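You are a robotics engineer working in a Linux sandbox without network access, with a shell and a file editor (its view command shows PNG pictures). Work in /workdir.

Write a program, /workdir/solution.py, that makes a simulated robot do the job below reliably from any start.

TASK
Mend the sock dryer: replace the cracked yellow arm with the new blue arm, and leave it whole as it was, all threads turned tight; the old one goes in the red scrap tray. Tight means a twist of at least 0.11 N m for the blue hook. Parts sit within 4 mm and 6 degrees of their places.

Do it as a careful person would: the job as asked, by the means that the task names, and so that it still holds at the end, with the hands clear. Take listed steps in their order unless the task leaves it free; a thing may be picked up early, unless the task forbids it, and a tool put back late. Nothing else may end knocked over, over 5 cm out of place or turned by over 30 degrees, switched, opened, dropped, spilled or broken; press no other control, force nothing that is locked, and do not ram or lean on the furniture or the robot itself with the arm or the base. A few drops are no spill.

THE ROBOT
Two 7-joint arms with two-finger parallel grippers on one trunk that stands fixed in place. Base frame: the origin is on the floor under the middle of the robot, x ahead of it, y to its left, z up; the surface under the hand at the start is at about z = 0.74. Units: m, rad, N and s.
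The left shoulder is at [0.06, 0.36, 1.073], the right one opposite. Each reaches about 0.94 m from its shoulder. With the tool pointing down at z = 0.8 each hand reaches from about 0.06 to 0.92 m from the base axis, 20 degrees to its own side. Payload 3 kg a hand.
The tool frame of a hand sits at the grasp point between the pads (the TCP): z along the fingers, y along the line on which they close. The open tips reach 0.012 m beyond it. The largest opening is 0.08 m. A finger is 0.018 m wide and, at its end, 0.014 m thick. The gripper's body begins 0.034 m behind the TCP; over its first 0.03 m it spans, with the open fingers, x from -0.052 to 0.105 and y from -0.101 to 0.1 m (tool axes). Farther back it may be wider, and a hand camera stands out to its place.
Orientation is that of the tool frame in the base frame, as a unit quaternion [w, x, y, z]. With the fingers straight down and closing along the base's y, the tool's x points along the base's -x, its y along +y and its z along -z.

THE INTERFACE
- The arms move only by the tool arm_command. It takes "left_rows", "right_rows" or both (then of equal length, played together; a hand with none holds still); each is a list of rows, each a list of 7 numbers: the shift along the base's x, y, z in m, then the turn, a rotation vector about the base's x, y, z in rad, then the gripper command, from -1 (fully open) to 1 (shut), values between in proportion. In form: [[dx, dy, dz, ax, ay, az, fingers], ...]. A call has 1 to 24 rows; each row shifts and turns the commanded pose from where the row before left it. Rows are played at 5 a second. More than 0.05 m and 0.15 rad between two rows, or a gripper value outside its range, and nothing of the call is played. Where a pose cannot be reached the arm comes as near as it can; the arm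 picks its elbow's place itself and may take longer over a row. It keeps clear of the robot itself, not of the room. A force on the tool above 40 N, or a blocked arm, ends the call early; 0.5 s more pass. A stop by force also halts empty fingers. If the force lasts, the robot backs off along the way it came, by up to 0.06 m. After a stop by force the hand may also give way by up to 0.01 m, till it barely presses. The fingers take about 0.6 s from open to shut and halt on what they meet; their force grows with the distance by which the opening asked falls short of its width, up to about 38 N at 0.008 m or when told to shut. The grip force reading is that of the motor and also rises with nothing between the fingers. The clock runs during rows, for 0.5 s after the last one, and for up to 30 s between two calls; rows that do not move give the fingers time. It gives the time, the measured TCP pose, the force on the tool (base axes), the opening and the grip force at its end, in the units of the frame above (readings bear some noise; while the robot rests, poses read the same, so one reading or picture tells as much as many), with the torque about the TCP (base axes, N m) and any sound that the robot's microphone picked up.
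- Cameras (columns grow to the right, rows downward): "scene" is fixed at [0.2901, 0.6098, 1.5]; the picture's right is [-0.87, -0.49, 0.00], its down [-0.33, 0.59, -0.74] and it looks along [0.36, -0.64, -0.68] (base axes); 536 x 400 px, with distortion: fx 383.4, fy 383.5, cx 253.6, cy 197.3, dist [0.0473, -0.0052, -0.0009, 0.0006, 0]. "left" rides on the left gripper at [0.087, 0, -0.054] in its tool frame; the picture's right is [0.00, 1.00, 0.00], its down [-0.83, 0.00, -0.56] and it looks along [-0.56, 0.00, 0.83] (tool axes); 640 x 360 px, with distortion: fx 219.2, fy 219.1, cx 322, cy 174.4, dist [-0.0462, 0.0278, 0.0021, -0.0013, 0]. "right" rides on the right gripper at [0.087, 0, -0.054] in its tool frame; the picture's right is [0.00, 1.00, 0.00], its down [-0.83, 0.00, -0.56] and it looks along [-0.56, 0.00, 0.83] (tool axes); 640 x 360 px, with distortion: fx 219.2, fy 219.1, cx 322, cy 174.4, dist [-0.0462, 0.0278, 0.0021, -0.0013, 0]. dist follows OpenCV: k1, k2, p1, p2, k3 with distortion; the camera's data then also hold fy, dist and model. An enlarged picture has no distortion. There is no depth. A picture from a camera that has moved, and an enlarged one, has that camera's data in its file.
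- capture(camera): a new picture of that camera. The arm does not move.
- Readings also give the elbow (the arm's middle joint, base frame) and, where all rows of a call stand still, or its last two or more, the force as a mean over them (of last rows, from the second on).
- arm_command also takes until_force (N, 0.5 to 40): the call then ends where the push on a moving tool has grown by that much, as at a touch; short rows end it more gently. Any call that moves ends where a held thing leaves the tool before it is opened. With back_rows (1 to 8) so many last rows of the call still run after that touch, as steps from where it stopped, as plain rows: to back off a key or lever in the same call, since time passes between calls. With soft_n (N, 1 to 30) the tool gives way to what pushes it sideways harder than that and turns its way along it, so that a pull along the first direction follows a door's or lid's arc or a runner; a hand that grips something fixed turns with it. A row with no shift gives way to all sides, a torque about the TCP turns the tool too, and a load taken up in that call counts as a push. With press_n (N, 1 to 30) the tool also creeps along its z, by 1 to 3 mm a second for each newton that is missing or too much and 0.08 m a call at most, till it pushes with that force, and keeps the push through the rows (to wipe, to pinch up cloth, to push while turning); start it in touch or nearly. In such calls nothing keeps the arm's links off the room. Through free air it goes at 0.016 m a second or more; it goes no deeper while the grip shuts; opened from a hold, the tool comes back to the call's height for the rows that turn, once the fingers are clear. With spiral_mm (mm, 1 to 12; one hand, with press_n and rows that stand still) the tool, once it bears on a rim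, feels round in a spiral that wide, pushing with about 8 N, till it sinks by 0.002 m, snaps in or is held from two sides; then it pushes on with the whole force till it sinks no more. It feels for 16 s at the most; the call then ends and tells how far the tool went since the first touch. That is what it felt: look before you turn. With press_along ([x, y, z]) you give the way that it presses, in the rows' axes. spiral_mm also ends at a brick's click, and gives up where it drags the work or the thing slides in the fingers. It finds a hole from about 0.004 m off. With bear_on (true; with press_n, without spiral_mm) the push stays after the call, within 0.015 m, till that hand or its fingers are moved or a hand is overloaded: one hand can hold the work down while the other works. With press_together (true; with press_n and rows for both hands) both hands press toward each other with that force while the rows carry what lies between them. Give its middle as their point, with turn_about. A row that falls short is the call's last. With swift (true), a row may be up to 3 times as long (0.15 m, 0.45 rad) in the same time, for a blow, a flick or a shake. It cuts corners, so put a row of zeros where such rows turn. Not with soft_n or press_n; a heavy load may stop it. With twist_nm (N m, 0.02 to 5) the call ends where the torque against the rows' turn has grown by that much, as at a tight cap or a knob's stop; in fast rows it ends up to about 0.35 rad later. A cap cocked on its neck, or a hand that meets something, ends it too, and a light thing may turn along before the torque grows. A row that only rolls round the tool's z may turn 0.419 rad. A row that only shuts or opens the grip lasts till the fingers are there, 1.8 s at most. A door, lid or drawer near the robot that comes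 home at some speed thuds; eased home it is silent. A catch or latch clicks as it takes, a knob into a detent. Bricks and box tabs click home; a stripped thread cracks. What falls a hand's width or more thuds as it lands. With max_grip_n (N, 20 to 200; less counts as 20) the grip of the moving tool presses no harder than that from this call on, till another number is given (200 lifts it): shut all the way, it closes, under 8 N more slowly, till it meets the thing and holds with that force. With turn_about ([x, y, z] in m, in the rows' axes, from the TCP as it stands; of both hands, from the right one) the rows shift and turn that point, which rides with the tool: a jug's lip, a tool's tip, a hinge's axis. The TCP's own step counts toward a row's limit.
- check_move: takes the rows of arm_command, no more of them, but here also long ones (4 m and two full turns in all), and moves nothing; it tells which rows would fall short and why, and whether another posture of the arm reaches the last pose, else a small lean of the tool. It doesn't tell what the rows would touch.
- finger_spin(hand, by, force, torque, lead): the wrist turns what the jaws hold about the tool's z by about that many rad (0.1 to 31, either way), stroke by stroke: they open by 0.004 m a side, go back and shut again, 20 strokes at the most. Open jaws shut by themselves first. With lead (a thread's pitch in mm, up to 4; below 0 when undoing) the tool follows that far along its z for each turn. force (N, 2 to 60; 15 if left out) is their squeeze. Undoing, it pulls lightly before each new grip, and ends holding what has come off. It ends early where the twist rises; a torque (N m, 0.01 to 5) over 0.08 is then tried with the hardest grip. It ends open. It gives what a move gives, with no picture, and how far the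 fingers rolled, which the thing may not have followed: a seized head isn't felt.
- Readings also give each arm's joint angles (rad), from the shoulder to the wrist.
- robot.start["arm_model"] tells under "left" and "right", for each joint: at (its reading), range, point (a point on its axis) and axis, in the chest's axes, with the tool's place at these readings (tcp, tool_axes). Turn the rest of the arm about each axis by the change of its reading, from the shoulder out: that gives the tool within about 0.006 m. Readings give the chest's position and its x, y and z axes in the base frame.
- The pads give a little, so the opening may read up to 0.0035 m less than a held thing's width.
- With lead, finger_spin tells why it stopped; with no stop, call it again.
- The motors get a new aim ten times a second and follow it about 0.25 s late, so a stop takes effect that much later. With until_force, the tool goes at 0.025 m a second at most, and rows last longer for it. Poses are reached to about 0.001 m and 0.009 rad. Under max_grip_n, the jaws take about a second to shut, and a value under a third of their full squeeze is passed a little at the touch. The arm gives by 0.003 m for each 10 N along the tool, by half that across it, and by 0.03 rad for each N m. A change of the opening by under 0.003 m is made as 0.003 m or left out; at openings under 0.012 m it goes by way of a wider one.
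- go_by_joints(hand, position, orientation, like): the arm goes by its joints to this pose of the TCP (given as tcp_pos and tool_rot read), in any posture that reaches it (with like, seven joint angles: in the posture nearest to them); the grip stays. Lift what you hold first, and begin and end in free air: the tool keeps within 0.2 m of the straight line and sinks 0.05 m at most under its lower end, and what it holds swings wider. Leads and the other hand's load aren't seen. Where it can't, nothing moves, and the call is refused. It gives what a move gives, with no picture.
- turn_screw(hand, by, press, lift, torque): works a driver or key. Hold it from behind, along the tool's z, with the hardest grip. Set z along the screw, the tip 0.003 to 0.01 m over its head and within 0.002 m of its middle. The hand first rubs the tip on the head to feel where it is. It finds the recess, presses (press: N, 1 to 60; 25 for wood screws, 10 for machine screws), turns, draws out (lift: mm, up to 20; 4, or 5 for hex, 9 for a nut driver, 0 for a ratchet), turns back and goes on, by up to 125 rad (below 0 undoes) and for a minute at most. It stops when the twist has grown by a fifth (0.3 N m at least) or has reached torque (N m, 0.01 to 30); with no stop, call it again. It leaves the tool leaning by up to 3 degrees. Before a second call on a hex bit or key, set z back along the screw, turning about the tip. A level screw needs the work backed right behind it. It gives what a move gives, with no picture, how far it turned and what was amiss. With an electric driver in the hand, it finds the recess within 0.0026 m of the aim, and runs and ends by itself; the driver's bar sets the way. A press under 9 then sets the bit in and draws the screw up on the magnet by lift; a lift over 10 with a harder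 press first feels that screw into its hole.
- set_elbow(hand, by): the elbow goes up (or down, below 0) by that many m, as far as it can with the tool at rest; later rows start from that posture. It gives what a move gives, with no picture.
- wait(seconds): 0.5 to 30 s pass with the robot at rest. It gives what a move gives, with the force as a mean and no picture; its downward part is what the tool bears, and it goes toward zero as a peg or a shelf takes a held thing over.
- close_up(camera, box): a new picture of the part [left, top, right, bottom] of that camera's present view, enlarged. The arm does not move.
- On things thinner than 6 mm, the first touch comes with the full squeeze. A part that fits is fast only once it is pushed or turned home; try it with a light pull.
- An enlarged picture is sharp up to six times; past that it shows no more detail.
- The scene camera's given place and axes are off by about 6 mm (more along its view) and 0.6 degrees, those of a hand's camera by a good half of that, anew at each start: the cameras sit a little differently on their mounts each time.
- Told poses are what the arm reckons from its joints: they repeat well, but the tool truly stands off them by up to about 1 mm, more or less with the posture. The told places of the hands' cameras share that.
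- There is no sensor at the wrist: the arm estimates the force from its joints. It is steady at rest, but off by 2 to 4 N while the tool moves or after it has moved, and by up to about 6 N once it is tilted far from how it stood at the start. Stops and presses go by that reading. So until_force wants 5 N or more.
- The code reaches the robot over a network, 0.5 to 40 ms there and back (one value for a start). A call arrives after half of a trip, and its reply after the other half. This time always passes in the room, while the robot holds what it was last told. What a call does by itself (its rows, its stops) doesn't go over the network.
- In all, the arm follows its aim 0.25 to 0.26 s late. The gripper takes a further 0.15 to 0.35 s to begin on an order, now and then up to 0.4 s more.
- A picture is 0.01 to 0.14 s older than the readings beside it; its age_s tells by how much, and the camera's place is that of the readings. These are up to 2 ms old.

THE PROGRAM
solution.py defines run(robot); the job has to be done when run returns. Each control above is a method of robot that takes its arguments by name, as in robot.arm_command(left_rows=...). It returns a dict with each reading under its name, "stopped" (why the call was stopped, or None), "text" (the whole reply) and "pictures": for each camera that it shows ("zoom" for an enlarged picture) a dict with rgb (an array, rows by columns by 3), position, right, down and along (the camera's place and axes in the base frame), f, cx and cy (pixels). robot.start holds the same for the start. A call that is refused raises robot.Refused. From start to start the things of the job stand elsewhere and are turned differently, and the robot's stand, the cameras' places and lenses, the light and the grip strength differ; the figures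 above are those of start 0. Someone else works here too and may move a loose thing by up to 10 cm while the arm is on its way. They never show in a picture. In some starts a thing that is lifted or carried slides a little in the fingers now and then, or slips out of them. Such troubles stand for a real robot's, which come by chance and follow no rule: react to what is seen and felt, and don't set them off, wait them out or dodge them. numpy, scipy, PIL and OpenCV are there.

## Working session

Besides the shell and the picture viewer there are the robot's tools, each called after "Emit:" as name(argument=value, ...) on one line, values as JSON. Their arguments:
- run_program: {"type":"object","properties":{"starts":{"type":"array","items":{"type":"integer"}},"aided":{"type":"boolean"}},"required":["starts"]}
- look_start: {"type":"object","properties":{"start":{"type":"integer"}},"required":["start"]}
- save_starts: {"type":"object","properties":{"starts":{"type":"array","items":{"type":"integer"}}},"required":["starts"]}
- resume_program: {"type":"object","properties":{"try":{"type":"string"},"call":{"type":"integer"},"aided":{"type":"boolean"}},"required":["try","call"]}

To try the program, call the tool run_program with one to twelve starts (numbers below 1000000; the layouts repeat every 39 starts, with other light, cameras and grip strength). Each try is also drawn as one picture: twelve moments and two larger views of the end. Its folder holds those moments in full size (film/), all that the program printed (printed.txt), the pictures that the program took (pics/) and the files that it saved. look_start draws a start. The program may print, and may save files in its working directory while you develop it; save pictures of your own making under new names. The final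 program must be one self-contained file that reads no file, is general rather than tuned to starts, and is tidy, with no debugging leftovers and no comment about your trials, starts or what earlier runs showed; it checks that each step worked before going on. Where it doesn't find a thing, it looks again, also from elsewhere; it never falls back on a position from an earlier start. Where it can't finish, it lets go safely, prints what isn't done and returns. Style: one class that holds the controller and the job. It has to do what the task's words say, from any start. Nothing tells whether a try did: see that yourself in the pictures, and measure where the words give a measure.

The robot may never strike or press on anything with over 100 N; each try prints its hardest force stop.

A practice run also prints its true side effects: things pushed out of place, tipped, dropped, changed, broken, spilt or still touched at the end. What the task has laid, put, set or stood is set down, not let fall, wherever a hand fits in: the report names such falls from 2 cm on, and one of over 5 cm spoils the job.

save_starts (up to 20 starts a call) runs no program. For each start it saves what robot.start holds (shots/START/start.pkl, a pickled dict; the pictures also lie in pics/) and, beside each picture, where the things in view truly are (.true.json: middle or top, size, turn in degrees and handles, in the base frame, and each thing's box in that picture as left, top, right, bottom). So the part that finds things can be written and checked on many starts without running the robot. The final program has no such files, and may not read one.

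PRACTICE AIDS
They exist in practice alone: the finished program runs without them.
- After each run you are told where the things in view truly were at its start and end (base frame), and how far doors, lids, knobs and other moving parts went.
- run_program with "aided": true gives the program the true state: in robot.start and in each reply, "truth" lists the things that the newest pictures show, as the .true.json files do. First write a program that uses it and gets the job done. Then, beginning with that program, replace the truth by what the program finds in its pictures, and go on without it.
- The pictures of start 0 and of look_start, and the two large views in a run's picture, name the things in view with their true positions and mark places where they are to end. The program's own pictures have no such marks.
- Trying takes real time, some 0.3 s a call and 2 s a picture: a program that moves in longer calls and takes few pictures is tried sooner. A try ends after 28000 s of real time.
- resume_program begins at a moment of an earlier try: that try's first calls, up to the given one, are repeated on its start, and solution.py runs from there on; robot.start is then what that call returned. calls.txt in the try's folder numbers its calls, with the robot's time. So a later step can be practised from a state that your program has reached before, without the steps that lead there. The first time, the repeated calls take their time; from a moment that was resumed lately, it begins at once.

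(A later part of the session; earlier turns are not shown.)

```bash
cd /workdir && sed -n 520,1081p src/main.py
```

```text
            shape = np.zeros((2 * half + 1,) * 2, np.uint8)
            for piece in pieces:
                rays = apply(pose, piece) - eye
                flat = (eye[:2] + rays[:, :2] * (height - eye[2]) / rays[:, 2:] - middle[:2]) / cell + half
                cv2.fillConvexPoly(shape, cv2.convexHull((flat * 8).round().astype(np.int32)), 1, shift=3)
            rim = cv2.dilate(shape, np.ones((11, 11), np.uint8)) - cv2.dilate(shape, np.ones((3, 3), np.uint8))
            template = np.float32(shape / max(shape.sum(), 1) - rim / max(rim.sum(), 1))
            _, score, _, at = cv2.minMaxLoc(cv2.matchTemplate(maps[height], template, cv2.TM_CCORR))
            found.append((score, frame(np.r_[cell * (np.array(at) + half - cells // 2), 0]) @ pose))
        return sorted(found, key=lambda item: -item[0])

    # ------------------------------------------------------------------ what stands where

    def slot(self, number=0, sag=0.0):
        """Pose of the arm in one of the six slots, in the dryer's frame."""
        return (frame(turn=(0, 0, number * np.pi / 3)) @ frame((0.03, 0, 0), (0, sag, 0))
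                @ frame((self.SLOT_START - 0.03, 0, 0)))

    def sound_arms(self, pieces, sag=ARM_SAG):
        """These pieces of each of the five sound arms, in the dryer's frame."""
        return [apply(self.slot(number, sag), piece) for number in range(1, 6) for piece in pieces]

    def solids(self, hand, but=()):
        """Convex pieces of all that is known to stand on the table, save the things named."""
        pieces = [apply(self.dryer[hand], piece)
                  for piece in [self.HUB, self.STUD] + self.sound_arms([self.BAR] + self.PEGS)]
        if self.rack is not None:
            pieces += [apply(self.rack, piece) for piece in self.RACK]
        for name, pose in self.pose.items():
            if name not in but:
                pieces += [apply(pose, piece) for piece in self.THINGS[name][1] + self.THINGS[name][2]]
        return pieces

    def lookalikes(self, hand, name):
        """Pieces near which a thing's outline cannot be told from the rest."""
        colour = self.THINGS[name][0]
        own = {"blue": self.sound_arms([self.BAR]), "grey": [self.HUB] + self.sound_arms(self.PEGS)}
        pieces = [apply(self.dryer[hand], piece) for piece in own.get(colour, [])]
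        for other, pose in self.pose.items():
            if other != name and self.THINGS[other][0] == colour:
                pieces += [apply(pose, piece) for piece in self.THINGS[other][1]]
        return pieces

    def spot(self, view, name, rests, middle, radius, pieces=None):
        """Search a picture for a thing in any of the given resting poses; (pose, share matched)."""
        colour = self.THINGS[name][0]
        pieces = pieces or self.THINGS[name][1]
        others = self.lookalikes(view["hand"], name)
        taken = cv2.dilate(self.shadow(view, self.in_the_way(view, others)), np.ones((5, 5), np.uint8))
        image = self.mask(view, colour) * (view["seen"] & ~taken)
        period = {"lid": 0.1, "tray": np.pi}.get(name, 2 * np.pi)
        poses = [frame((0, 0, self.table), (0, 0, yaw)) @ rest
                 for rest in rests for yaw in np.arange(0, period, np.pi / 24)]
        centre = np.mean([piece.mean(0) for piece in pieces], axis=0)
        found = self.match(view, image, pieces, poses, middle, radius)
        if found[0][0] < 0.15:
            return None, 0.0
        found = self.match(view, image, pieces, poses, apply(found[0][1], centre), 0.04)
        fits = [self.refine([view], pieces, colour, pose, (0.01, 0.01, 0.001, 0.01, 0.01, 0.15),
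                            frame(apply(pose, centre)), others) for _, pose in found[:3]]
        return max(fits, key=lambda item: item[1])

    def find_dryer(self, view):
        """The dryer's pose from its star of arms, or None."""
        spokes = [apply(self.slot(number), box((0.03, 0.157), (-0.005, 0.005), (-0.01, 0))) for number in range(6)]
        eye = self.camera(view)
        ahead = eye[:3, 3] + eye[:3, 2] * (self.table - eye[2, 3]) / eye[2, 2]
        poses = [frame((0, 0, self.table + self.HUB_HEIGHT), (0, 0, yaw)) for yaw in np.radians(range(0, 60, 4))]
        blue, yellow = self.mask(view, "blue") * view["seen"], self.mask(view, "yellow") * view["seen"]
        score, pose = self.match(view, np.maximum(blue, yellow), spokes, poses, ahead, 0.55)[0]
        if score < 0.25:
            return None
        pose = self.match(view, np.maximum(blue, yellow), spokes, poses, pose[:3, 3], 0.03)[0][1]
        odd = [(yellow - blue)[self.shadow(view, [apply(inv(eye) @ pose, spoke)]) > 0] for spoke in spokes]
        odd = [values.mean() if values.size else -1 for values in odd]
        return pose @ frame(turn=(0, 0, np.argmax(odd) * np.pi / 3)) if max(odd) > 0.15 else None

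    def find_spare(self, view):
        """The pose of the new arm on its rack, or None; the rack's block marks the tenon's end."""
        pose, share = self.spot(view, "new arm", [frame((0, 0, self.RACK_HEIGHT))],
                                self.dryer[view["hand"]][:3, 3], 0.6, [self.BAR])
        if share < 0.5:
            return None
        poses = [pose, pose @ frame((0.157, 0, 0), (0, 0, np.pi))]
        brown = [self.mask(view, "brown")[self.shadow(view, [apply(inv(self.camera(view)) @ pose, self.RACK[0])]) > 0]
                 for pose in poses]
        brown = [values.mean() if values.size else 0 for values in brown]
        return poses[np.argmax(brown)] if max(brown) > 0.35 and np.ptp(brown) > 0.15 else None

    def note(self, view):
        """Add what a wide picture shows to the rough layout."""
        if not self.dryer:
            pose = self.find_dryer(view)
            if pose is None:
                return
            self.dryer = dict.fromkeys(self.SIDE, pose)
            self.pose.update({"old arm": pose @ self.slot(0, self.ARM_SAG), "lid": pose,
                              "hook": raised(pose, self.LID_HEIGHT)})
        if self.rack is None:
            self.rack = self.find_spare(view)
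            if self.rack is not None:
                self.pose["new arm"] = self.rack
        if "tray" not in self.pose:
            pose, share = self.spot(view, "tray", [np.eye(4)], self.dryer[view["hand"]][:3, 3], 0.6)
            if share > 0.5:
                self.pose["tray"] = pose

    def survey(self):
        """Find dryer, new arm and tray, looking from further places for as long as one is missing."""
        for hand in ("right", "left"):
            self.note(self.view(hand, self.robot.start["pictures"][hand]))
        for ahead, aside in ((0.5, 0.1), (0.5, 0.3), (0.62, 0.2), (0.35, 0.2)):
            for hand in self.SIDE:
                if self.rack is not None and "tray" in self.pose:
                    return
                self.work_with(hand)
                self.travel(hand, self.pointing_down((ahead, self.SIDE[hand] * aside, self.table + 0.38), 0))
                self.note(self.look(hand))
        if self.rack is None or "tray" not in self.pose:
            raise RuntimeError("dryer, new arm and tray were not all found")

    def viewpoint(self, hand, place, height, back=0.1, swing=0.0):
        """A tool pose, height above the table, from which the camera looks at the place."""
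        yaw = self.azimuth(hand, place) + swing
        toward = np.array([np.cos(yaw), np.sin(yaw), 0])
        at = np.r_[place[:2], self.table + height] - back * toward
        away = at - self.shoulder[hand]
        away[2] = 0
        at -= away * max(0.0, 1 - (self.REACH - 0.02) / norm(away))
        return self.pointing_down(at, yaw)

    def calibrate(self, hand):
        """Measure how the hand's camera really sits, from its fingers and three views of the dryer."""
        self.work_with(hand)
        for height in (0.25, 0.3, 0.22):
            hub = self.dryer[hand][:3, 3]
            wide, close, mounts = [], [], []
            for swing, back, width in ((-0.8, 0.11, 0.08), (0.0, -0.03, 0.055), (0.8, 0.11, 0.035)):
                self.travel(hand, self.viewpoint(hand, hub, height, back, swing * self.SIDE[hand]))
                self.set_opening(hand, width)
                picture = self.robot.capture(camera=hand)["pictures"][hand]
                mounts.append(inv(self.tool(hand)) @ self.told_camera(picture))
                wide.append(picture)
                span = box((-0.012, 0.012), (-width / 2 - 0.016, width / 2 + 0.016), (-0.008, 0.012))
                close.append(self.look(hand, apply(self.tool(hand), span)))
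            self.told_mount[hand] = frame(np.mean(mounts, axis=0)[:3, 3],
                                          Rotation.from_matrix(np.array(mounts)[:, :3, :3]).mean().as_matrix())
            wide = [dict(self.view(hand, picture), opening=view["opening"]) for picture, view in zip(wide, close)]
            if self.solve_mount(hand, wide, close):
                return
        raise RuntimeError(f"the {hand} camera could not be calibrated")

    def solve_mount(self, hand, wide, close):
        to_camera = inv(self.told_mount[hand])
        shifts = np.mgrid[-9:10:1.5, -9:10:1.5, -15:16:3].reshape(3, -1).T / 1000
        score = 0
        for view in close:
            pads, stems = self.fingers(view["opening"], 0)
            points, normals = self.outline(view, to_camera, pads, [apply(to_camera, stem) for stem in stems])
            flat = self.pixels(view, apply(to_camera, points) + shifts[:, None])
            black, step = self.mask(view, "black"), 0.012 * view["f"] * normals
            score += (self.sample(black, flat - step) - self.sample(black, flat + step)).mean(1)
        mount = self.mount[hand] = self.told_mount[hand] @ frame(-shifts[np.argmax(score)])
        bars = self.sound_arms([self.BAR])
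        middle = [apply(self.dryer[hand], lathe([(0.045, -0.04), (0.045, 0.01), (0.03, 0.105)], 16))]
        dryer, _ = self.refine(wide, bars, "blue", self.dryer[hand], (0.02, 0.02, 0.003, 1e-4, 1e-4, 0.06),
                               hiders=middle, reach=0.015)
        models = [(view, self.fingers(view["opening"], 0)[0], "black",
                   [apply(inv(mount), stem) for stem in self.fingers(view["opening"])[1]]) for view in close]
        models += [(view, bars, "blue", self.in_the_way(view, middle)) for view in wide]

        def solution(x):
            return mount @ frame(x[:3], x[3:6]), dryer @ frame(x[6:9], (0, 0, x[9]))

        def poses(x):
            camera, star = solution(x)
            return [inv(camera)] * len(close) + [inv(view["tool"] @ camera) @ star for view in wide]

        x, shares = self.fit(models, poses, [0.003] * 3 + [0.008] * 3 + [0.005] * 3 + [0.02], 0.004)
        if shares.min() < 0.5:
            return False
        self.mount[hand], self.dryer[hand] = solution(x)
        self.table = self.dryer[hand][2, 3] - self.HUB_HEIGHT
        return True

    def measure_dryer(self, hand):
        """Refine the dryer's pose from where the hand now is; the arm's own errors then cancel."""
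        dryer = self.dryer[hand]
        view = self.look(hand, apply(dryer, lathe([(0.075, 0)], 8)))
        hiders = [apply(dryer, self.STUD)] + [
            apply(pose, piece) for name, pose in self.everything().items() for piece in self.pieces(name)]
        pose, share = self.refine([view], self.sound_arms([self.BAR]), "blue", dryer,
                                  (0.002, 0.002, 1e-5, 1e-5, 1e-5, 0.005), hiders=hiders, reach=0.003)
        if share > 0.5:
            self.dryer[hand] = pose

    def pieces(self, name):
        return self.THINGS[name][1] + self.THINGS[name][2]

    def everything(self):
        """The poses of all loose things, those in the hands included."""
        return dict(self.pose, **{name: self.tool(hand) @ in_hand for hand, (name, in_hand) in self.held.items()})

    def examine(self, hand, name, pose, doubt, axes=None):
        """Refine a thing's pose in an enlarged picture; (pose, share of its outline matched)."""
        colour, pieces, _ = self.THINGS[name]
        view = self.look(hand, apply(pose, np.vstack(pieces)))
        return self.refine([view], pieces, colour, pose, doubt, axes, self.lookalikes(hand, name))

    def locate(self, hand, name):
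        """Look for a thing round its last known place, from further places if need be."""
        last = self.pose[name]
        centre = np.mean([piece.mean(0) for piece in self.THINGS[name][1]], axis=0)
        rests = [frame((0, 0, last[2, 3] - self.table), (0, 0, -heading(last))) @ frame(turn=last[:3, :3])]
        for height, back, swing, radius in ((0.25, 0.05, 0, 0.13), (0.3, 0.1, 0.7, 0.2), (0.36, 0.15, -0.7, 0.4)):
            self.travel(hand, self.viewpoint(hand, apply(last, centre), height, back, swing))
            pose, share = self.spot(self.look(hand), name, rests, apply(last, centre), radius)
            if share > 0.5:
                if name == "lid":
                    pose[:3, :3] = last[:3, :3]
                self.pose[name] = pose
                return
        raise RuntimeError(f"the {name} was not found")

    def obstacles(self, hand, but=()):
        """Points that cover the tops of all that stands on the table."""
        cell, corner = 0.005, self.dryer[hand][:2, 3] - 0.75
        tops = np.zeros((300, 300), np.float32)
        for piece in sorted(self.solids(hand, but), key=lambda piece: piece[:, 2].max()):
            corners = ((piece[:, :2] - corner) / cell).round().astype(np.int32)
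            cv2.fillConvexPoly(tops, cv2.convexHull(corners), float(piece[:, 2].max()))
        rows, columns = np.nonzero(tops)
        return np.c_[corner + cell * np.c_[columns, rows], tops[rows, columns]]

    @staticmethod
    def fits(tool, opening, obstacles):
        """Whether the gripper can come to this pose along its fingers without touching anything."""
        x, y, z = apply(inv(tool), obstacles).T
        body = (x > -0.058) & (x < 0.111) & (abs(y) < 0.107) & (z < -0.03)
        fingers = (abs(x) < 0.014) & (abs(abs(y) - opening / 2 - 0.01) < 0.016) & (z < 0.014)
        return not (body | fingers).any()

    def bare_table(self, view, middle, cells, cell=0.005):
        """Places round the middle, and how far the bare table extends round each."""
        corner = middle[:2] - cell * (cells // 2)
        bare = self.from_above(view, self.mask(view, "table") * view["seen"], self.table, corner, cells, cell)
        bare = cv2.medianBlur(np.uint8(bare > 0.5), 3)
        room = cv2.distanceTransform(np.pad(bare, 1), cv2.DIST_L2, 5)[1:-1, 1:-1] * cell
        return corner + cell * np.mgrid[:cells, :cells][::-1].reshape(2, -1).T, room.ravel()

    def free_spot(self, hand):
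        """A place near the dryer, well within reach and clear of everything, where a part can wait."""
        hub = self.dryer[hand][:3, 3]
        for back, swing in ((0.3, 0.0), (0.2, 0.5), (0.2, -0.5)):
            self.travel(hand, self.viewpoint(hand, hub, 0.38, back, swing))
            places, room = self.bare_table(self.look(hand), hub, 201)
            stretch = norm(places - self.shoulder[hand][:2], axis=1)
            usable = (room > 0.055) & (stretch > 0.35) & (stretch < self.REACH - 0.1)
            places, room = places[usable], room[usable]
            gap = cKDTree(self.obstacles(hand)[:, :2]).query(places)[0]
            score = np.minimum(room, 0.1) + np.minimum(gap, 0.15) - 0.1 * norm(places - hub[:2], axis=1)
            if len(places) and gap[score.argmax()] > 0.08:
                return np.r_[places[score.argmax()], self.table]
        raise RuntimeError("there is no free place on the table")

    # ------------------------------------------------------------------ handling parts

    def grasp(self, hand, name, goal=None):
        """The best tool pose for taking a thing where it is and, if given, bringing it to the goal."""
        point, _, opening = self.GRASPS[name]
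        turns = {"lid": np.arange(24) * np.pi / 12, "hook": (0, np.pi)}.get(name, (np.pi,))
        places = [self.pose[name]] + ([] if goal is None else [goal])
        obstacles = self.obstacles(hand, [name])
        choices = [[place @ frame(point, (0, 0, turn)) @ self.DOWN for place in places] for turn in turns]
        choices = [tools for tools in choices
                   if all(self.can_reach(hand, tool) for tool in tools) and self.fits(tools[0], opening, obstacles)]
        if not choices:
            raise RuntimeError(f"the {hand} hand cannot get at the {name}")
        return min(choices, key=lambda tools: max(abs(self.roll(hand, tool)) for tool in tools))[0]

    def pick_up(self, hand, name, goal=None, look=True):
        """Close the hand on a thing, after a last look at it from just above."""
        self.set_opening(hand, self.GRASPS[name][2])
        self.travel(hand, raised(self.grasp(hand, name, goal), 0.055))
        if look:
            pose, share = self.examine(hand, name, self.pose[name], (0.004, 0.004, 0.0007, 0.005, 0.005, 0.08))
            if share < 0.5:
                raise LookupError(f"the {name} is not where it was")
            self.pose[name] = pose
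        grasp = self.grasp(hand, name, goal)
        self.settle(hand, raised(grasp, 0.03))
        if self.feel(hand, grasp) > 0.004:
            raise LookupError(f"something is in the way to the {name}")
        self.close_on(hand, name, grasp)

    def close_on(self, hand, name, grasp):
        """Shut the fingers, which centre the thing between them, and check that they hold it."""
        _, width, opening = self.GRASPS[name]
        self.set_opening(hand, 0)
        if abs(self.opening(hand) - (width - 0.001)) > 0.003:
            self.set_opening(hand, opening)
            raise LookupError(f"the fingers missed the {name}")
        miss = inv(self.tool(hand)) @ grasp
        miss = frame(miss[:3, 3] * (1, 0, 1), rotvec(miss) * (0, 1, 0))
        self.held[hand] = (name, miss @ inv(grasp) @ self.pose.pop(name))

    def draw_out(self, hand, height):
        """Lift the held thing straight off its seat."""
        if self.feel(hand, raised(self.tool(hand), height), 15) > 0.005:
            raise LookupError(f"the {self.held[hand][0]} does not come off")

    def measure_grip(self, hand):
        """See how the held thing sits between the fingers."""
        name, in_hand = self.held[hand]
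        tool = self.tool(hand)
        pose, share = self.examine(hand, name, tool @ in_hand, (0.003, 0.0005, 0.003, 0.005, 0.05, 0.005), tool)
        if share > 0.4:
            self.held[hand] = (name, inv(tool) @ pose)

    def holding(self, hand, pose):
        """The tool pose that puts the held thing at this pose."""
        return pose @ inv(self.held[hand][1])

    def set_down(self, hand, pose):
        """Lower the held thing until it bears at this pose."""
        self.move(hand, self.holding(hand, raised(pose, 0.015)), 0.02)
        if not 0.001 < self.feel(hand, self.holding(hand, raised(pose, -0.008)), 5) < 0.016:
            raise LookupError(f"the {self.held[hand][0]} does not bear where it should")

    def let_go(self, hand):
        """Open the hand and take it straight up."""
        self.release(hand, self.GRASPS[self.held[hand][0]][2])
        self.move(hand, raised(self.tool(hand), 0.05), 0.02)

    def put_aside(self, hand, place):
        """Stand the held thing on the table, at this place if it is still free."""
        name = self.held[hand][0]
        for _ in range(3):
            obstacles = self.obstacles(hand)
            yaw = heading(self.tool(hand) @ self.held[hand][1])
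            turns = sorted(np.arange(-12, 12) * np.pi / 12, key=lambda turn: abs(self.roll(
                hand, self.holding(hand, frame(place, (0, 0, yaw + turn))))))
            for turn in turns:
                pose = frame(place, (0, 0, yaw + turn))
                tool = self.holding(hand, pose)
                if self.can_reach(hand, tool) and self.fits(tool, self.GRASPS[name][2], obstacles):
                    self.travel(hand, raised(tool, self.table + 0.21 - tool[2, 3]))
                    places, room = self.bare_table(self.look(hand), place, 41)
                    if room[len(room) // 2] > 0.03:
                        self.measure_grip(hand)
                        self.set_down(hand, pose)
                        self.let_go(hand)
                        return
                    break
            place = self.free_spot(hand)
        raise RuntimeError(f"there is no place to put the {name}")

    def let_in(self, hand, seat, depth, slack):
        """Bring the held thing over its seat (in the dryer's frame) and lower it by depth into it."""
        name = self.held[hand][0]

        def tool(lift):
            return self.holding(hand, raised(self.dryer[hand] @ seat, lift))

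        def short_by():
            return self.tool(hand)[2, 3] - tool(0)[2, 3]

        self.travel(hand, tool(depth + 0.06))
        self.measure_grip(hand)
        self.move(hand, tool(depth + 0.025), 0.02)
        self.measure_dryer(hand)
        self.settle(hand, tool(depth + 0.004), self.held[hand][1][:3, 3])
        self.feel(hand, raised(self.tool(hand), -short_by() - 0.002), 6)
        if short_by() > slack:
            self.play(hand, [np.zeros(6)] * 6, press_n=8, spiral_mm=3)
            self.check_grip(hand)
        if short_by() > slack:
            self.move(hand, tool(depth + 0.025), 0.01)
            raise LookupError(f"the {name} did not go into its seat")

    # ------------------------------------------------------------------ the thread

    def turn_hook(self, hand, angle, rate, **options):
        """Turn the held hook about the vertical, rising or sinking with its thread."""
        rows = int(np.ceil(abs(angle) / rate))
        step = np.array([0, 0, self.PITCH / (2 * np.pi), 0, 0, 1]) * angle / rows
        stopped = self.play(hand, [step] * rows, **options)
        self.check_grip(hand)
        return stopped

    def stroke(self, hand, way):
        """The angle of the next stroke in this direction that the wrist has room for."""
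        roll = way * self.roll(hand, self.tool(hand))
        return way * min(np.pi, max(np.pi / 2 - roll, 0.6), self.roll_limit(hand) - roll)

    def regrip(self, hand, way, undone):
        """Open wide, swing back half a turn and grip the hook, which is undone by this angle, again."""
        self.release(hand, 0.08)
        lift = self.LID_HEIGHT + self.PITCH * max(undone, 0) / (2 * np.pi)
        self.pose["hook"] = frame(apply(self.dryer[hand], (0, 0, lift)), (0, 0, heading(self.pose["hook"])))
        if self.play(hand, [np.array([0, 0, 0, 0, 0, -way * np.pi / 8])] * 8):
            raise LookupError("the fingers touched the hook")
        yaw = heading(self.tool(hand) @ self.DOWN)
        yaw += wrap(heading(self.pose["hook"]) - yaw, np.pi)
        grasp = self.pointing_down(apply(self.pose["hook"], self.GRASPS["hook"][0]), yaw)
        self.move(hand, grasp)
        self.close_on(hand, "hook", grasp)

    def is_fast(self, hand):
        """Try the held thing with a light pull."""
        before = self.tool(hand)[2, 3]
        self.play(hand, [np.array([0, 0, 0.0015, 0, 0, 0])] * 2)
        if self.tool(hand)[2, 3] - before > 0.0011:
            return False
        self.play(hand, [np.array([0, 0, -0.0015, 0, 0, 0])] * 2)
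        return True

    def unscrew(self, hand):
        """Turn the held hook until it comes off."""
        for _ in range(30):
            angle = self.stroke(hand, 1)
            if self.turn_hook(hand, angle, 0.25):
                raise LookupError("the hook could not be turned")
            self.hook_turn += angle
            if not self.is_fast(hand):
                return
            self.regrip(hand, 1, self.hook_turn)
        raise RuntimeError("the hook does not come off")

    def screw_on(self, hand):
        """Turn the held hook down its thread until it is tight."""
        turned = -self.stroke(hand, -1)
        self.turn_hook(hand, -turned, 0.2, press_n=4)
        while turned < self.hook_turn + 3 * np.pi:
            self.regrip(hand, -1, self.hook_turn - np.pi / 2 - turned)
            angle = -self.stroke(hand, -1)
            swift = np.clip(self.hook_turn - 2 * np.pi - turned, 0, angle)
            turned += angle
            if swift and self.turn_hook(hand, -swift, 0.25, twist_nm=0.3):
                break
            if angle > swift and self.turn_hook(hand, swift - angle, 0.07, twist_nm=0.28):
                break
        else:
            raise LookupError("the hook's thread did not take")
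        for _ in range(12):
            self.play(hand, [np.zeros(6)] * 3)
            if self.now[hand + "_moment"][2] > 0.33:
                return
            self.turn_hook(hand, -0.04, 0.02)
        raise LookupError("the hook did not come tight")

    # ------------------------------------------------------------------ the job

    def nearer_hand(self):
        return min(self.SIDE, key=lambda hand: self.stretch(hand, self.dryer[hand]))

    def take_off_hook(self):
        hand = self.nearer_hand()
        self.work_with(hand)
        place = self.free_spot(hand)
        self.pose["hook"] = raised(self.dryer[hand], self.LID_HEIGHT)
        self.locate(hand, "hook")
        self.pick_up(hand, "hook")
        self.hook_seat = frame((0, 0, self.LID_HEIGHT),
                               (0, 0, heading(inv(self.dryer[hand]) @ self.everything()["hook"])))
        self.unscrew(hand)
        self.draw_out(hand, 0.02)
        self.put_aside(hand, place)

    def take_off_lid(self):
        hand = self.nearer_hand()
        self.work_with(hand)
        place = self.free_spot(hand)
        self.pose["lid"] = self.dryer[hand]
        self.pick_up(hand, "lid", look=False)
        self.draw_out(hand, 0.04)
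        self.put_aside(hand, place)

    def scrap_old_arm(self):
        hand = min(self.SIDE, key=lambda hand: self.stretch(hand, self.pose["tray"]))
        self.work_with(hand)
        self.locate(hand, "tray")
        self.pose["old arm"] = self.dryer[hand] @ self.slot(0, self.ARM_SAG)
        self.pick_up(hand, "old arm")
        self.draw_out(hand, 0.045)
        self.lay_in_tray(hand)

    def lay_in_tray(self, hand):
        """Stand the held arm in the tray on its tenon and inner peg, then let it down onto its side."""
        standing = frame((0.02, 0.05, self.TRAY_FLOOR), (0, -0.41, 0)) @ frame((-0.079, 0, 0.07))

        def foot():
            choices = [self.pose["tray"] @ frame(turn=(0, 0, turn)) for turn in (0, np.pi)]
            choices = [pose for pose in choices if self.can_reach(hand, self.holding(hand, pose @ standing))]
            if not choices:
                raise RuntimeError("the tray is out of reach")
            return min(choices, key=lambda pose: abs(self.roll(hand, self.holding(hand, pose @ standing))))

        self.travel(hand, self.holding(hand, raised(foot() @ standing, 0.1)))
        pose, share = self.spot(self.look(hand), "tray", [np.eye(4)], self.pose["tray"][:3, 3], 0.13)
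        if share < 0.4:
            self.locate(hand, "tray")
        else:
            self.pose["tray"] = pose
        tray = foot()
        self.travel(hand, self.holding(hand, raised(tray @ standing, 0.1)))
        self.measure_grip(hand)
        self.set_down(hand, tray @ standing)
        self.release(hand, 0.028)
        start = inv(tray) @ self.tool(hand)
        radius = start[2, 3] - self.TRAY_FLOOR
        path = []
        for angle in np.radians(np.arange(4, 91, 4)):
            lean = frame(turn=(0, -0.41 * max(0.0, 1 - angle / 0.8), 0))
            place = (start[0, 3], start[1, 3] + 0.009 - (radius + 0.008) * np.sin(angle),
                     self.TRAY_FLOOR + max(radius * np.cos(angle), 0.015))
            path.append(tray @ frame(place) @ lean @ frame(turn=(0, 0, np.pi)) @ self.DOWN)
        path += [path[-1] @ frame((0, 0.001 * k, 0)) for k in range(1, 4)]
        self.follow(hand, path, until_force=12)
        self.move(hand, raised(self.tool(hand), 0.08), 0.015)
        self.pose["old arm"] = (tray @ frame((0, 0.045, self.TRAY_FLOOR + 0.005), (np.pi / 2, 0, 0))
                                @ frame((0, -0.05, -self.TRAY_FLOOR)) @ standing)

    def fit_new_arm(self):
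        hand = min(self.SIDE, key=lambda hand: self.stretch(hand, self.pose["new arm"]))
        self.work_with(hand)
        self.pick_up(hand, "new arm", self.dryer[hand] @ self.slot())
        self.draw_out(hand, 0.045)
        self.let_in(hand, self.slot(), 0.038, 0.002)
        self.let_go(hand)

    def put_on_lid(self):
        hand = self.nearer_hand()
        self.work_with(hand)
        self.locate(hand, "lid")
        self.pick_up(hand, "lid", self.dryer[hand])
        self.let_in(hand, np.eye(4), 0.033, 0.002)
        self.let_go(hand)

    def put_on_hook(self):
        hand = self.nearer_hand()
        self.work_with(hand)
        seat = self.hook_seat @ frame((0, 0, 0.005), (0, 0, 0.2))
        self.locate(hand, "hook")
        self.pick_up(hand, "hook", self.dryer[hand] @ seat)
        self.let_in(hand, seat, 0.01, 0.003)
        self.screw_on(hand)
        self.let_go(hand)

    def run(self):
        self.survey()
        for hand in sorted(self.SIDE, key=lambda hand: hand == self.nearer_hand()):
            self.calibrate(hand)
        for step in (self.take_off_hook, self.take_off_lid, self.scrap_old_arm,
                     self.fit_new_arm, self.put_on_lid, self.put_on_hook):
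            step()
        for hand in self.SIDE:
            self.park(hand)


def run(robot):
    DryerRepair(robot).run()
```

```bash
cd /workdir && ls runs/020_start0 | head -30; grep -n "" runs/020_start0/log.txt | sed -n '/scrap_old_arm/,$p' | sed -e 's/  */ /g' | cut -c1-200 | head -150
```

```text
calls.txt
film
film.png
fit_000_000.jpg
fit_000_001.jpg
fit_000_002.jpg
fit_000_003.jpg
fit_000_004.jpg
fit_000_005.jpg
fit_013_006.jpg
fit_013_007.jpg
fit_013_008.jpg
fit_013_009.jpg
fit_013_010.jpg
fit_013_011.jpg
fit_013_012.jpg
fit_013_013.jpg
fit_013_014.jpg
fit_026_015.jpg
fit_026_016.jpg
fit_026_017.jpg
fit_026_018.jpg
fit_026_019.jpg
fit_026_020.jpg
fit_026_021.jpg
fit_026_022.jpg
fit_026_023.jpg
fit_030_024.jpg
fit_030_025.jpg
fit_030_026.jpg
204: 196.8 #129 > scrap_old_arm()
205: 196.8 #130 . 24 [-164.9 -484.1 260.7] -> [ 329.1 -360.5 1070.4] [0.3, -0.1, -2.8] r [0.57, -1.06, -0.5, 2.82, -0.43, 1.35, 0.42]
206: 202.2 #130 > locate(left, tray)
207: 202.2 #131 . 10 [290.4 -77.4 -78.2] -> [620.6 281.7 989.9] [0.1, -0.2, -2.1] l [0.51, 0.16, -0.38, 2.1, 0.07, 0.9, -0.05]
208: 204.7 #132 TRUTH hub lid [0.495, 0.124, 0.749] 165.0 0
209: 204.7 #132 < spot() = ([677.9 290.2 738.7 | 0.1 -0.4 1.0], 0.9327) 
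210: 204.7 #132 > pick_up(left, old arm)
211: 204.7 #133 . 3 [0. 0. 0.] -> [620.4 281.7 990.2] [0.0, 0.2, -2.3] l [0.51, 0.16, -0.38, 2.1, 0.07, 0.9, -0.05]
212: 206.0 #134 . 14 [ -53.3 -267.3 -122.1] -> [566.9 14.6 868.1] [0.2, 0.3, -0.6] l [0.75, 0.47, -0.16, 2.0, 0.11, 0.66, 0.01]
213: 209.3 #135 < examine() = ([664.3 -41.9 820.0 | 149.8 1.3 0.0], 0.8140) 
214: 209.3 #136 . 1 [ -1. 0.9 -24.8] -> [565.4 15.4 843.7] [0.6, -0.5, -0.3] l [0.73, 0.51, -0.14, 2.0, 0.12, 0.61, -0.02]
215: 210.1 #137 . 1 [ 0.3 0. -0.2] -> [565.5 15.6 843.2] [0.8, -0.2, -0.7] l [0.73, 0.51, -0.14, 2.0, 0.12, 0.61, -0.02]
216: 210.8 #138 . 1 [ 0.3 -0.1 0.1] -> [566.3 14.6 843.5] [0.8, -0.5, -1.5] l [0.73, 0.52, -0.14, 2.0, 0.12, 0.62, -0.02]
217: 211.6 #139 . 1 [-0.2 0.5 -0.1] -> [566.2 15.1 843.6] [1.1, -0.4, -1.4] l [0.73, 0.51, -0.14, 2.0, 0.12, 0.61, -0.02]
218: 212.3 #140 . 1 [-0.2 0.2 -0.2] -> [565.6 16. 843.5] [1.8, 0.2, -1.1] l [0.73, 0.51, -0.14, 2.0, 0.12, 0.61, -0.02]
219: 213.0 #141 . 1 [ 0.2 -0.3 -0.1] -> [565.7 15.8 843.6] [1.7, 0.2, -1.1] l [0.73, 0.51, -0.14, 2.0, 0.12, 0.61, -0.02]
220: 213.8 #141 < settle(left, [565.9 15.5 843.3 | 149.8 1.3 -180.0]) = None tcp [565.7 15.8 843.6 | -30.6 -1.3 -0.3] F[1.7, 0.2, -1.1] M[0.13, 0.07, -0.11] op 0.0319
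221: 213.8 #142 . 10 [ 0.2 -0.3 -30.3] -> [566.6 15.7 812. ] [2.1, -0.6, -1.6] l [0.73, 0.58, -0.13, 1.99, 0.13, 0.56, -0.02]
222: 216.3 #142 < feel(left, [565.9 15.5 813.3 | 149.8 1.3 -180.0]) = 0.0015 tcp [566.6 15.7 812.0 | -30.3 -1.4 -0.1] F[2.1, -0.6, -1.6] M[0.09, 0.23, -0.02] op 0.0319
223: 216.3 #143 . 3 [0. 0. 0.] -> [566.6 15.6 812.2] [2.2, -1.1, -1.3] l [0.73, 0.58, -0.13, 1.99, 0.13, 0.56, -0.02]
224: 217.8 #144 . 14 [ 0. 0. 45.] -> [566.6 15.7 857.8] [0.3, 0.2, -2.1] l [0.74, 0.48, -0.14, 2.0, 0.11, 0.64, -0.0]
225: 221.1 #144 < feel(left, [566.6 15.6 857.2 | 149.7 1.4 -179.9], 15) = 0.0006 tcp [566.6 15.7 857.8 | -30.3 -1.4 -0.1] F[0.3, 0.2, -2.1] M[-0.04, 0.07, -0.05] op 0.0101
226: 221.1 #144 > lay_in_tray(left)
227: 221.1 #145 . 16 [ 85. 223.2 57.1] -> [650.4 239.1 915.4] [1.2, 1.4, -0.2] l [0.45, 0.6, -0.32, 1.61, 0.22, 1.37, 0.06]
228: 224.9 #146 TRUTH cracked yellow arm [0.672, 0.24, 0.875] -180.0 23
229: 224.9 #146 < spot() = ([679.1 291.5 737.6 | -0.2 -0.1 -0.8], 0.8980) 
230: 224.9 #147 . 3 [2.5 3.5 0. ] -> [653.5 242.9 915.7] [-0.5, -0.6, -0.6] l [0.44, 0.61, -0.34, 1.59, 0.26, 1.39, 0.02]
231: 226.2 #148 TRUTH cracked yellow arm [0.675, 0.242, 0.875] 180.0 23
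232: 226.2 #148 < examine() = ([758.3 241.7 871.4 | 179.6 -25.8 1.2], 0.9639) 
233: 226.2 #148 grip change(tool frame) [-0.1 -0.6 -0.4 | -0.1 2.3 0.1] now [758.3 241.7 871.4 | 179.6 -25.8 1.2]
234: 226.2 #149 . 7 [ -0.9 0.3 -85.6] -> [652.3 242.9 829. ] [-0.1, 0.8, 0.6] l [0.44, 0.71, -0.31, 1.66, 0.28, 1.18, 0.0]
235: 228.2 #150 STOP stopped in row 7 (left hand): the force on the tool changed by as much as was asked; the c
236: 228.2 #150 . 8 [ 0.3 0.3 -21.9] -> [653.1 243.1 815.5] [-1.0, -0.6, 1.0] l [0.43, 0.74, -0.3, 1.66, 0.29, 1.15, -0.01]
237: 230.1 #151 STOP stopped in row 3 (left hand): the force on the tool changed by as much as was asked; the c
238: 230.1 #151 . 5 [-0.5 0.1 -8.4] -> [652.7 242.8 815.5] [0.0, 0.3, 0.3] l [0.43, 0.74, -0.3, 1.66, 0.29, 1.15, -0.01]
239: 231.3 #151 < feel(left, [652.6 243.2 807.1 | 179.3 -20.9 -179.2], 5) = 0.0084 tcp [652.7 242.8 815.5 | -1.0 20.9 -0.8] F[0.0, 0.3, 0.3] M[0.1, -0.31, -0.12] op 0.0101
240: 231.3 #152 . 3 [0. 0. 0.] -> [652.7 242.8 815.5] [0.0, 0.3, 0.4] l [0.43, 0.74, -0.3, 1.66, 0.29, 1.15, -0.01]
241: 232.8 #152 < release(left, 0.0280) = None tcp [652.7 242.8 815.5 | -1.0 20.8 -0.8] F[0.0, 0.3, 0.4] M[0.1, -0.33, -0.11] op 0.028
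242: 232.8 #153 STOP stopped in row 21 (left hand): the force on the tool changed by as much as was asked; the 
243: 232.8 #153 . 24 [ 0.4 73.4 -59.3] -> [653.4 310.6 765.7] [1.3, -0.7, -0.7] l [0.36, 0.67, -0.26, 2.0, 0.39, 0.51, -0.19]
244: 237.8 #154 . 8 [ 0. 0. 80.] -> [653.5 311.3 845.2] [1.4, -1.6, -0.2] l [0.41, 0.5, -0.33, 2.05, 0.3, 0.63, -0.13]
245: 239.9 #154 > fit_new_arm()
246: 239.9 #155 . 19 [-323.5 48.6 225.3] -> [ 330. 359.7 1070.4] [0.4, -0.4, -1.2] l [0.33, -0.99, -0.29, 2.84, -0.26, 1.27, 0.25]
247: 244.3 #155 > pick_up(right, new arm, [666.0 -42.0 821.5 | 150.0 0.0 0.0])
248: 244.3 #156 . 3 [0. 0. 0.] -> [ 329.3 -360. 1070.7] [0.2, -0.3, -0.5] r [0.57, -1.06, -0.49, 2.82, -0.43, 1.35, 0.42]
249: 245.8 #157 . 24 [ 306.6 -19. -108.6] -> [ 634.8 -378.5 962.6] [0.6, 1.3, 0.0] r [1.86, -0.89, -1.69, 2.02, -0.97, 1.2, -2.27]
250: 251.2 #158 . 5 [ 32.6 -2. -79.1] -> [ 667.4 -380.1 883.6] [0.3, -0.2, 0.8] r [2.02, -1.03, -1.87, 1.92, -1.12, 1.15, -2.53]
251: 252.8 #159 TRUTH cracked yellow arm [0.675, 0.255, 0.749] 174.0 90
252: 252.8 #159 < examine() = ([594.3 -379.9 832.0 | 0.1 0.0 -0.0], 0.9467) 
253: 252.8 #160 . 1 [ 3.9 0.3 -25.6] -> [ 672.1 -380.8 857.8] [1.6, 1.6, 0.1] r [2.05, -1.07, -1.91, 1.89, -1.15, 1.13, -2.52]
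254: 253.5 #161 . 1 [-0.5 0.6 0.1] -> [ 670.6 -380.4 857.8] [2.3, -0.5, 0.2] r [2.05, -1.07, -1.91, 1.9, -1.15, 1.13, -2.52]
255: 254.3 #162 . 1 [0.4 0.3 0.1] -> [ 671.5 -380. 857.7] [2.0, 0.3, -0.3] r [2.05, -1.07, -1.91, 1.89, -1.15, 1.13, -2.52]
256: 255.0 #163 . 1 [-0.1 0.1 0.2] -> [ 671.4 -379.9 857.7] [1.9, 0.3, -0.1] r [2.05, -1.07, -1.91, 1.9, -1.15, 1.13, -2.52]
257: 255.7 #163 < settle(right, [671.3 -379.8 858.0 | 0.1 0.0 180.0]) = None tcp [671.4 -379.9 857.7 | -180.0 -0.2 -0.2] F[1.9, 0.3, -0.1] M[-0.02, 0.18, 0.08] op 0.0319
258: 255.7 #164 . 10 [ -0.1 0.1 -29.7] -> [ 671.3 -379.1 828.7] [1.3, 0.7, 0.8] r [2.08, -1.11, -1.96, 1.89, -1.2, 1.09, -2.5]
259: 258.2 #164 < feel(right, [671.3 -379.8 828.0 | 0.1 0.0 180.0]) = 0.0010 tcp [671.3 -379.1 828.7 | -180.0 -0.2 -0.2] F[1.3, 0.7, 0.8] M[-0.04, 0.13, 0.12] op 0.0319
260: 258.2 #165 . 3 [0. 0. 0.] -> [ 671.2 -379.1 828.5] [1.6, -0.7, 0.2] r [2.08, -1.1, -1.96, 1.89, -1.2, 1.09, -2.5]
261: 259.8 #166 . 14 [ 0. 0. 45.] -> [ 671.2 -379.5 873.5] [1.6, 0.6, -2.0] r [2.04, -1.05, -1.88, 1.9, -1.14, 1.14, -2.52]
262: 263.1 #166 < feel(right, [671.2 -379.1 873.5 | 0.0 -0.1 179.7], 15) = 0.0004 tcp [671.2 -379.5 873.5 | -180.0 0.1 0.3] F[1.6, 0.6, -2.0] M[0.02, 0.19, -0.19] op 0.0092
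263: 263.1 #166 > let_in(right, [16.0 0.0 0.0 | 0.0 0.0 0.0], 0.0380, 0.0020)
264: 263.1 #167 . 24 [-51.5 269.4 77. ] -> [ 619.1 -110.7 950.7] [1.7, 0.3, -3.2] r [2.61, -0.61, -2.07, 1.92, -0.65, 1.0, 0.31]
265: 268.4 #168 . 10 [-20.4 106.5 -34.5] -> [598.8 -4.8 916.4] [1.3, -0.5, -1.9] r [2.84, -0.81, -2.08, 1.78, -0.8, 1.06, 1.57]
266: 271.1 #169 TRUTH blue arm [0.597, -0.004, 0.885] 151.0 0
267: 271.1 #169 < examine() = ([666.5 -43.3 917.2 | 150.7 -0.6 0.2], 0.8900) 
268: 271.1 #169 grip change(tool frame) [-0.9 -0.4 1.8 | -0.1 0.7 -0.0] now [666.5 -43.3 917.2 | 150.7 -0.6 0.2]
269: 271.1 #170 . 2 [ -0.1 2. -33.6] -> [598.6 -2.2 882.6] [2.3, -1.6, 1.0] r [2.86, -0.87, -2.11, 1.78, -0.89, 1.03, 1.63]
270: 272.2 #171 TRUTH blue arm [0.597, -0.001, 0.851] 150.0 1
271: 272.2 #171 dryer [679.1 -49.5 821.5 | 150.0 0.0 0.0] change [0.9 -0.0 -0.0 | -0.0 -0.0 -0.0]
272: 272.2 #172 . 1 [ -0.6 -0. -20.8] -> [599. -2.9 861.2] [2.2, 0.6, 0.8] r [2.86, -0.93, -2.11, 1.77, -0.95, 1.02, 1.66]
273: 273.2 #173 . 1 [-0.5 0.6 0.3] -> [598.3 -1.8 862.4] [2.7, 1.1, 0.5] r [2.86, -0.93, -2.11, 1.78, -0.95, 1.02, 1.66]
274: 273.9 #174 . 1 [-0.1 -0.1 -0.4] -> [598.3 -1.9 862.4] [2.7, 1.0, 0.3] r [2.86, -0.93, -2.11, 1.77, -0.95, 1.02, 1.66]
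275: 274.6 #175 . 1 [-0. 0.1 -0.4] -> [598.3 -1.9 861.2] [3.7, 0.2, -0.6] r [2.86, -0.93, -2.11, 1.77, -0.95, 1.02, 1.66]
276: 275.4 #176 . 1 [-0. 0.1 0.3] -> [598.2 -1.9 861.8] [2.6, 0.8, -1.5] r [2.86, -0.93, -2.11, 1.78, -0.95, 1.02, 1.66]
277: 276.1 #176 < settle(right, [598.0 -2.2 861.8 | 149.9 0.6 -180.0], [-0.0779 -0.0002 -0.0009]) = None tcp [598.2 -1.9 861.8 | -30.4 -0.6 -0.2] F[2.6, 0.8, -1.5] M[0.05, 0.34, -0.03] op 0.0092
278: 276.1 #177 STOP stopped in row 6 (right hand): the force on the tool changed by as much as was asked; the 
279: 276.1 #177 . 14 [ 0. 0. -44.] -> [597.8 -1.6 850.1] [1.2, -1.6, 0.1] r [2.86, -0.96, -2.11, 1.77, -0.98, 1.02, 1.68]
280: 277.8 #178 . 11 [ 0.4 -0.3 -32.3] -> [599.4 -2.9 818.7] [5.3, -1.8, 0.0] r [2.86, -1.03, -2.12, 1.76, -1.07, 1.0, 1.7]
281: 280.5 #178 < feel(right, [598.2 -1.9 817.8 | 149.6 0.6 -179.8], 6) = 0.0018 tcp [599.4 -2.9 818.7 | -30.1 -0.7 -0.0] F[5.3, -1.8, 0.0] M[-0.06, 0.08, 0.17] op 0.0092
282: 280.5 #179 . 3 [0. 0. 0.] -> [599.4 -3. 818.5] [1.2, -0.5, -0.5] r [2.86, -1.03, -2.12, 1.76, -1.07, 1.0, 1.7]
283: 282.4 #179 < release(right, 0.0320) = None tcp [599.4 -3.0 818.5 | -30.1 -0.8 -0.0] F[1.2, -0.5, -0.5] M[0.09, 0.16, 0.14] op 0.0322
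284: 282.4 #180 . 5 [ 0. 0. 50.] -> [597.7 -1.7 868. ] [1.7, -0.6, -2.8] r [2.82, -0.97, -2.04, 1.78, -1.0, 1.06, 1.68]
285: 284.0 #180 > put_on_lid()
286: 284.0 #180 > locate(right, lid)
287: 284.0 #181 . 19 [-136. 89.1 122.5] -> [461.3 87.2 990.5] [2.6, 0.6, -0.8] r [2.79, -0.95, -1.66, 1.9, -1.0, 1.31, 0.61]
288: 288.3 #182 TRUTH blue arm [0.598, -0.003, 0.785] 150.0 1
289: 288.3 #182 < spot() = ([495.6 124.2 740.7 | 5.8 0.1 -0.2], 1.0000) 
290: 288.3 #182 > pick_up(right, lid, [679.1 -49.5 821.5 | 150.0 0.0 0.0])
291: 288.3 #183 . 3 [0. 0. 0.] -> [462.4 86.9 990.3] [3.9, 0.6, 0.6] r [2.79, -0.95, -1.66, 1.9, -1.0, 1.31, 0.6]
292: 289.7 #184 . 19 [ 33.2 37.3 -174.1] -> [479.9 102.9 972.6] [2.9, -1.4, -0.1] r [2.86, -1.16, -1.61, 1.8, -1.19, 1.44, 1.28]
293: 289.7 #184 TEXT ['right hand out of reach, approached as far as the arm can: row 7 (row 7: joint 1 at its end (1 is at the shoulder); short by 0.004 m and 0.087 rad)']
294: 291.6 #185 . 8 [ 15.7 21.3 -156.4] -> [480. 102.7 968.6] [0.9, -0.3, -1.1] r [2.86, -1.18, -1.6, 1.8, -1.21, 1.45, 1.31]
295: 291.6 #185 TEXT ['right hand out of reach, approached as far as the arm can: row 1 (row 1: joint 1 at its end (1 is at the shoulder); short by 0.007 m and 0.035 rad)']
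296: 292.4 #186 . 8 [ 15.6 21.5 -152.4] -> [482.1 102. 957.5] [1.2, -0.2, 0.1] r [2.86, -1.19, -1.62, 1.81, -1.21, 1.43, 1.36]
297: 292.4 #186 TEXT ['right hand out of reach, approached as far as the arm can: row 2 (row 2: joint 1 at its end (1 is at the shoulder); short by 0.022 m and 0.105 rad)']
298: 293.3 #187 . 8 [ 13.5 22.2 -141.3] -> [482.8 102.3 952.4] [1.1, -0.9, 0.8] r [2.86, -1.24, -1.6, 1.81, -1.26, 1.46, 1.4]
299: 293.3 #187 TEXT ['right hand out of reach, approached as far as the arm can: row 1 (row 1: joint 1 at its end (1 is at the shoulder); short by 0.005 m and 0.017 rad)']
300: 294.0 #187 ! pick_up RuntimeError('the right hand cannot reach [0.496 0.124 0.816]')
301: 294.0 #187 ! put_on_lid RuntimeError('the right hand cannot reach [0.496 0.124 0.816]')
302: 294.0 #187 Traceback (most recent call last):
303: File "solution.py", line 1177, in run
304: try: j.run()
305: ~~~~~^^
306: File "solution.py", line 1075, in run
307: step()
308: ~~~~^^
309: File "solution.py", line 1116, in g
310: try: r = f(self, *a, **k)
311: ~^^^^^^^^^^^^^^^
312: File "solution.py", line 1055, in put_on_lid
313: self.pick_up(hand, "lid", self.dryer[hand])
314: ~~~~~~~~~~~~^^^^^^^^^^^^^^^^^^^^^^^^^^^^^^^
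315: File "solution.py", line 1116, in g
316: try: r = f(self, *a, **k)
317: ~^^^^^^^^^^^^^^^
318: File "solution.py", line 803, in pick_up
319: self.travel(hand, raised(self.grasp(hand, name, goal), 0.055))
320: ~~~~~~~~~~~^^^^^^^^^^^^^^^^^^^^^^^^^^^^^^^^^^^^^^^^^^^^^^^^^^^
321: File "solution.py", line 246, in travel
322: self.move(hand, goal)
323: ~~~~~~~~~^^^^^^^^^^^^
324: File "solution.py", line 218, in move
325: raise RuntimeError(f"the {hand} hand cannot reach {goal[:3, 3].round(3)}")
326:RuntimeError: the right hand cannot reach [0.496 0.124 0.816]
327:
328: 294.0 #187 cpu 2.351330614
```

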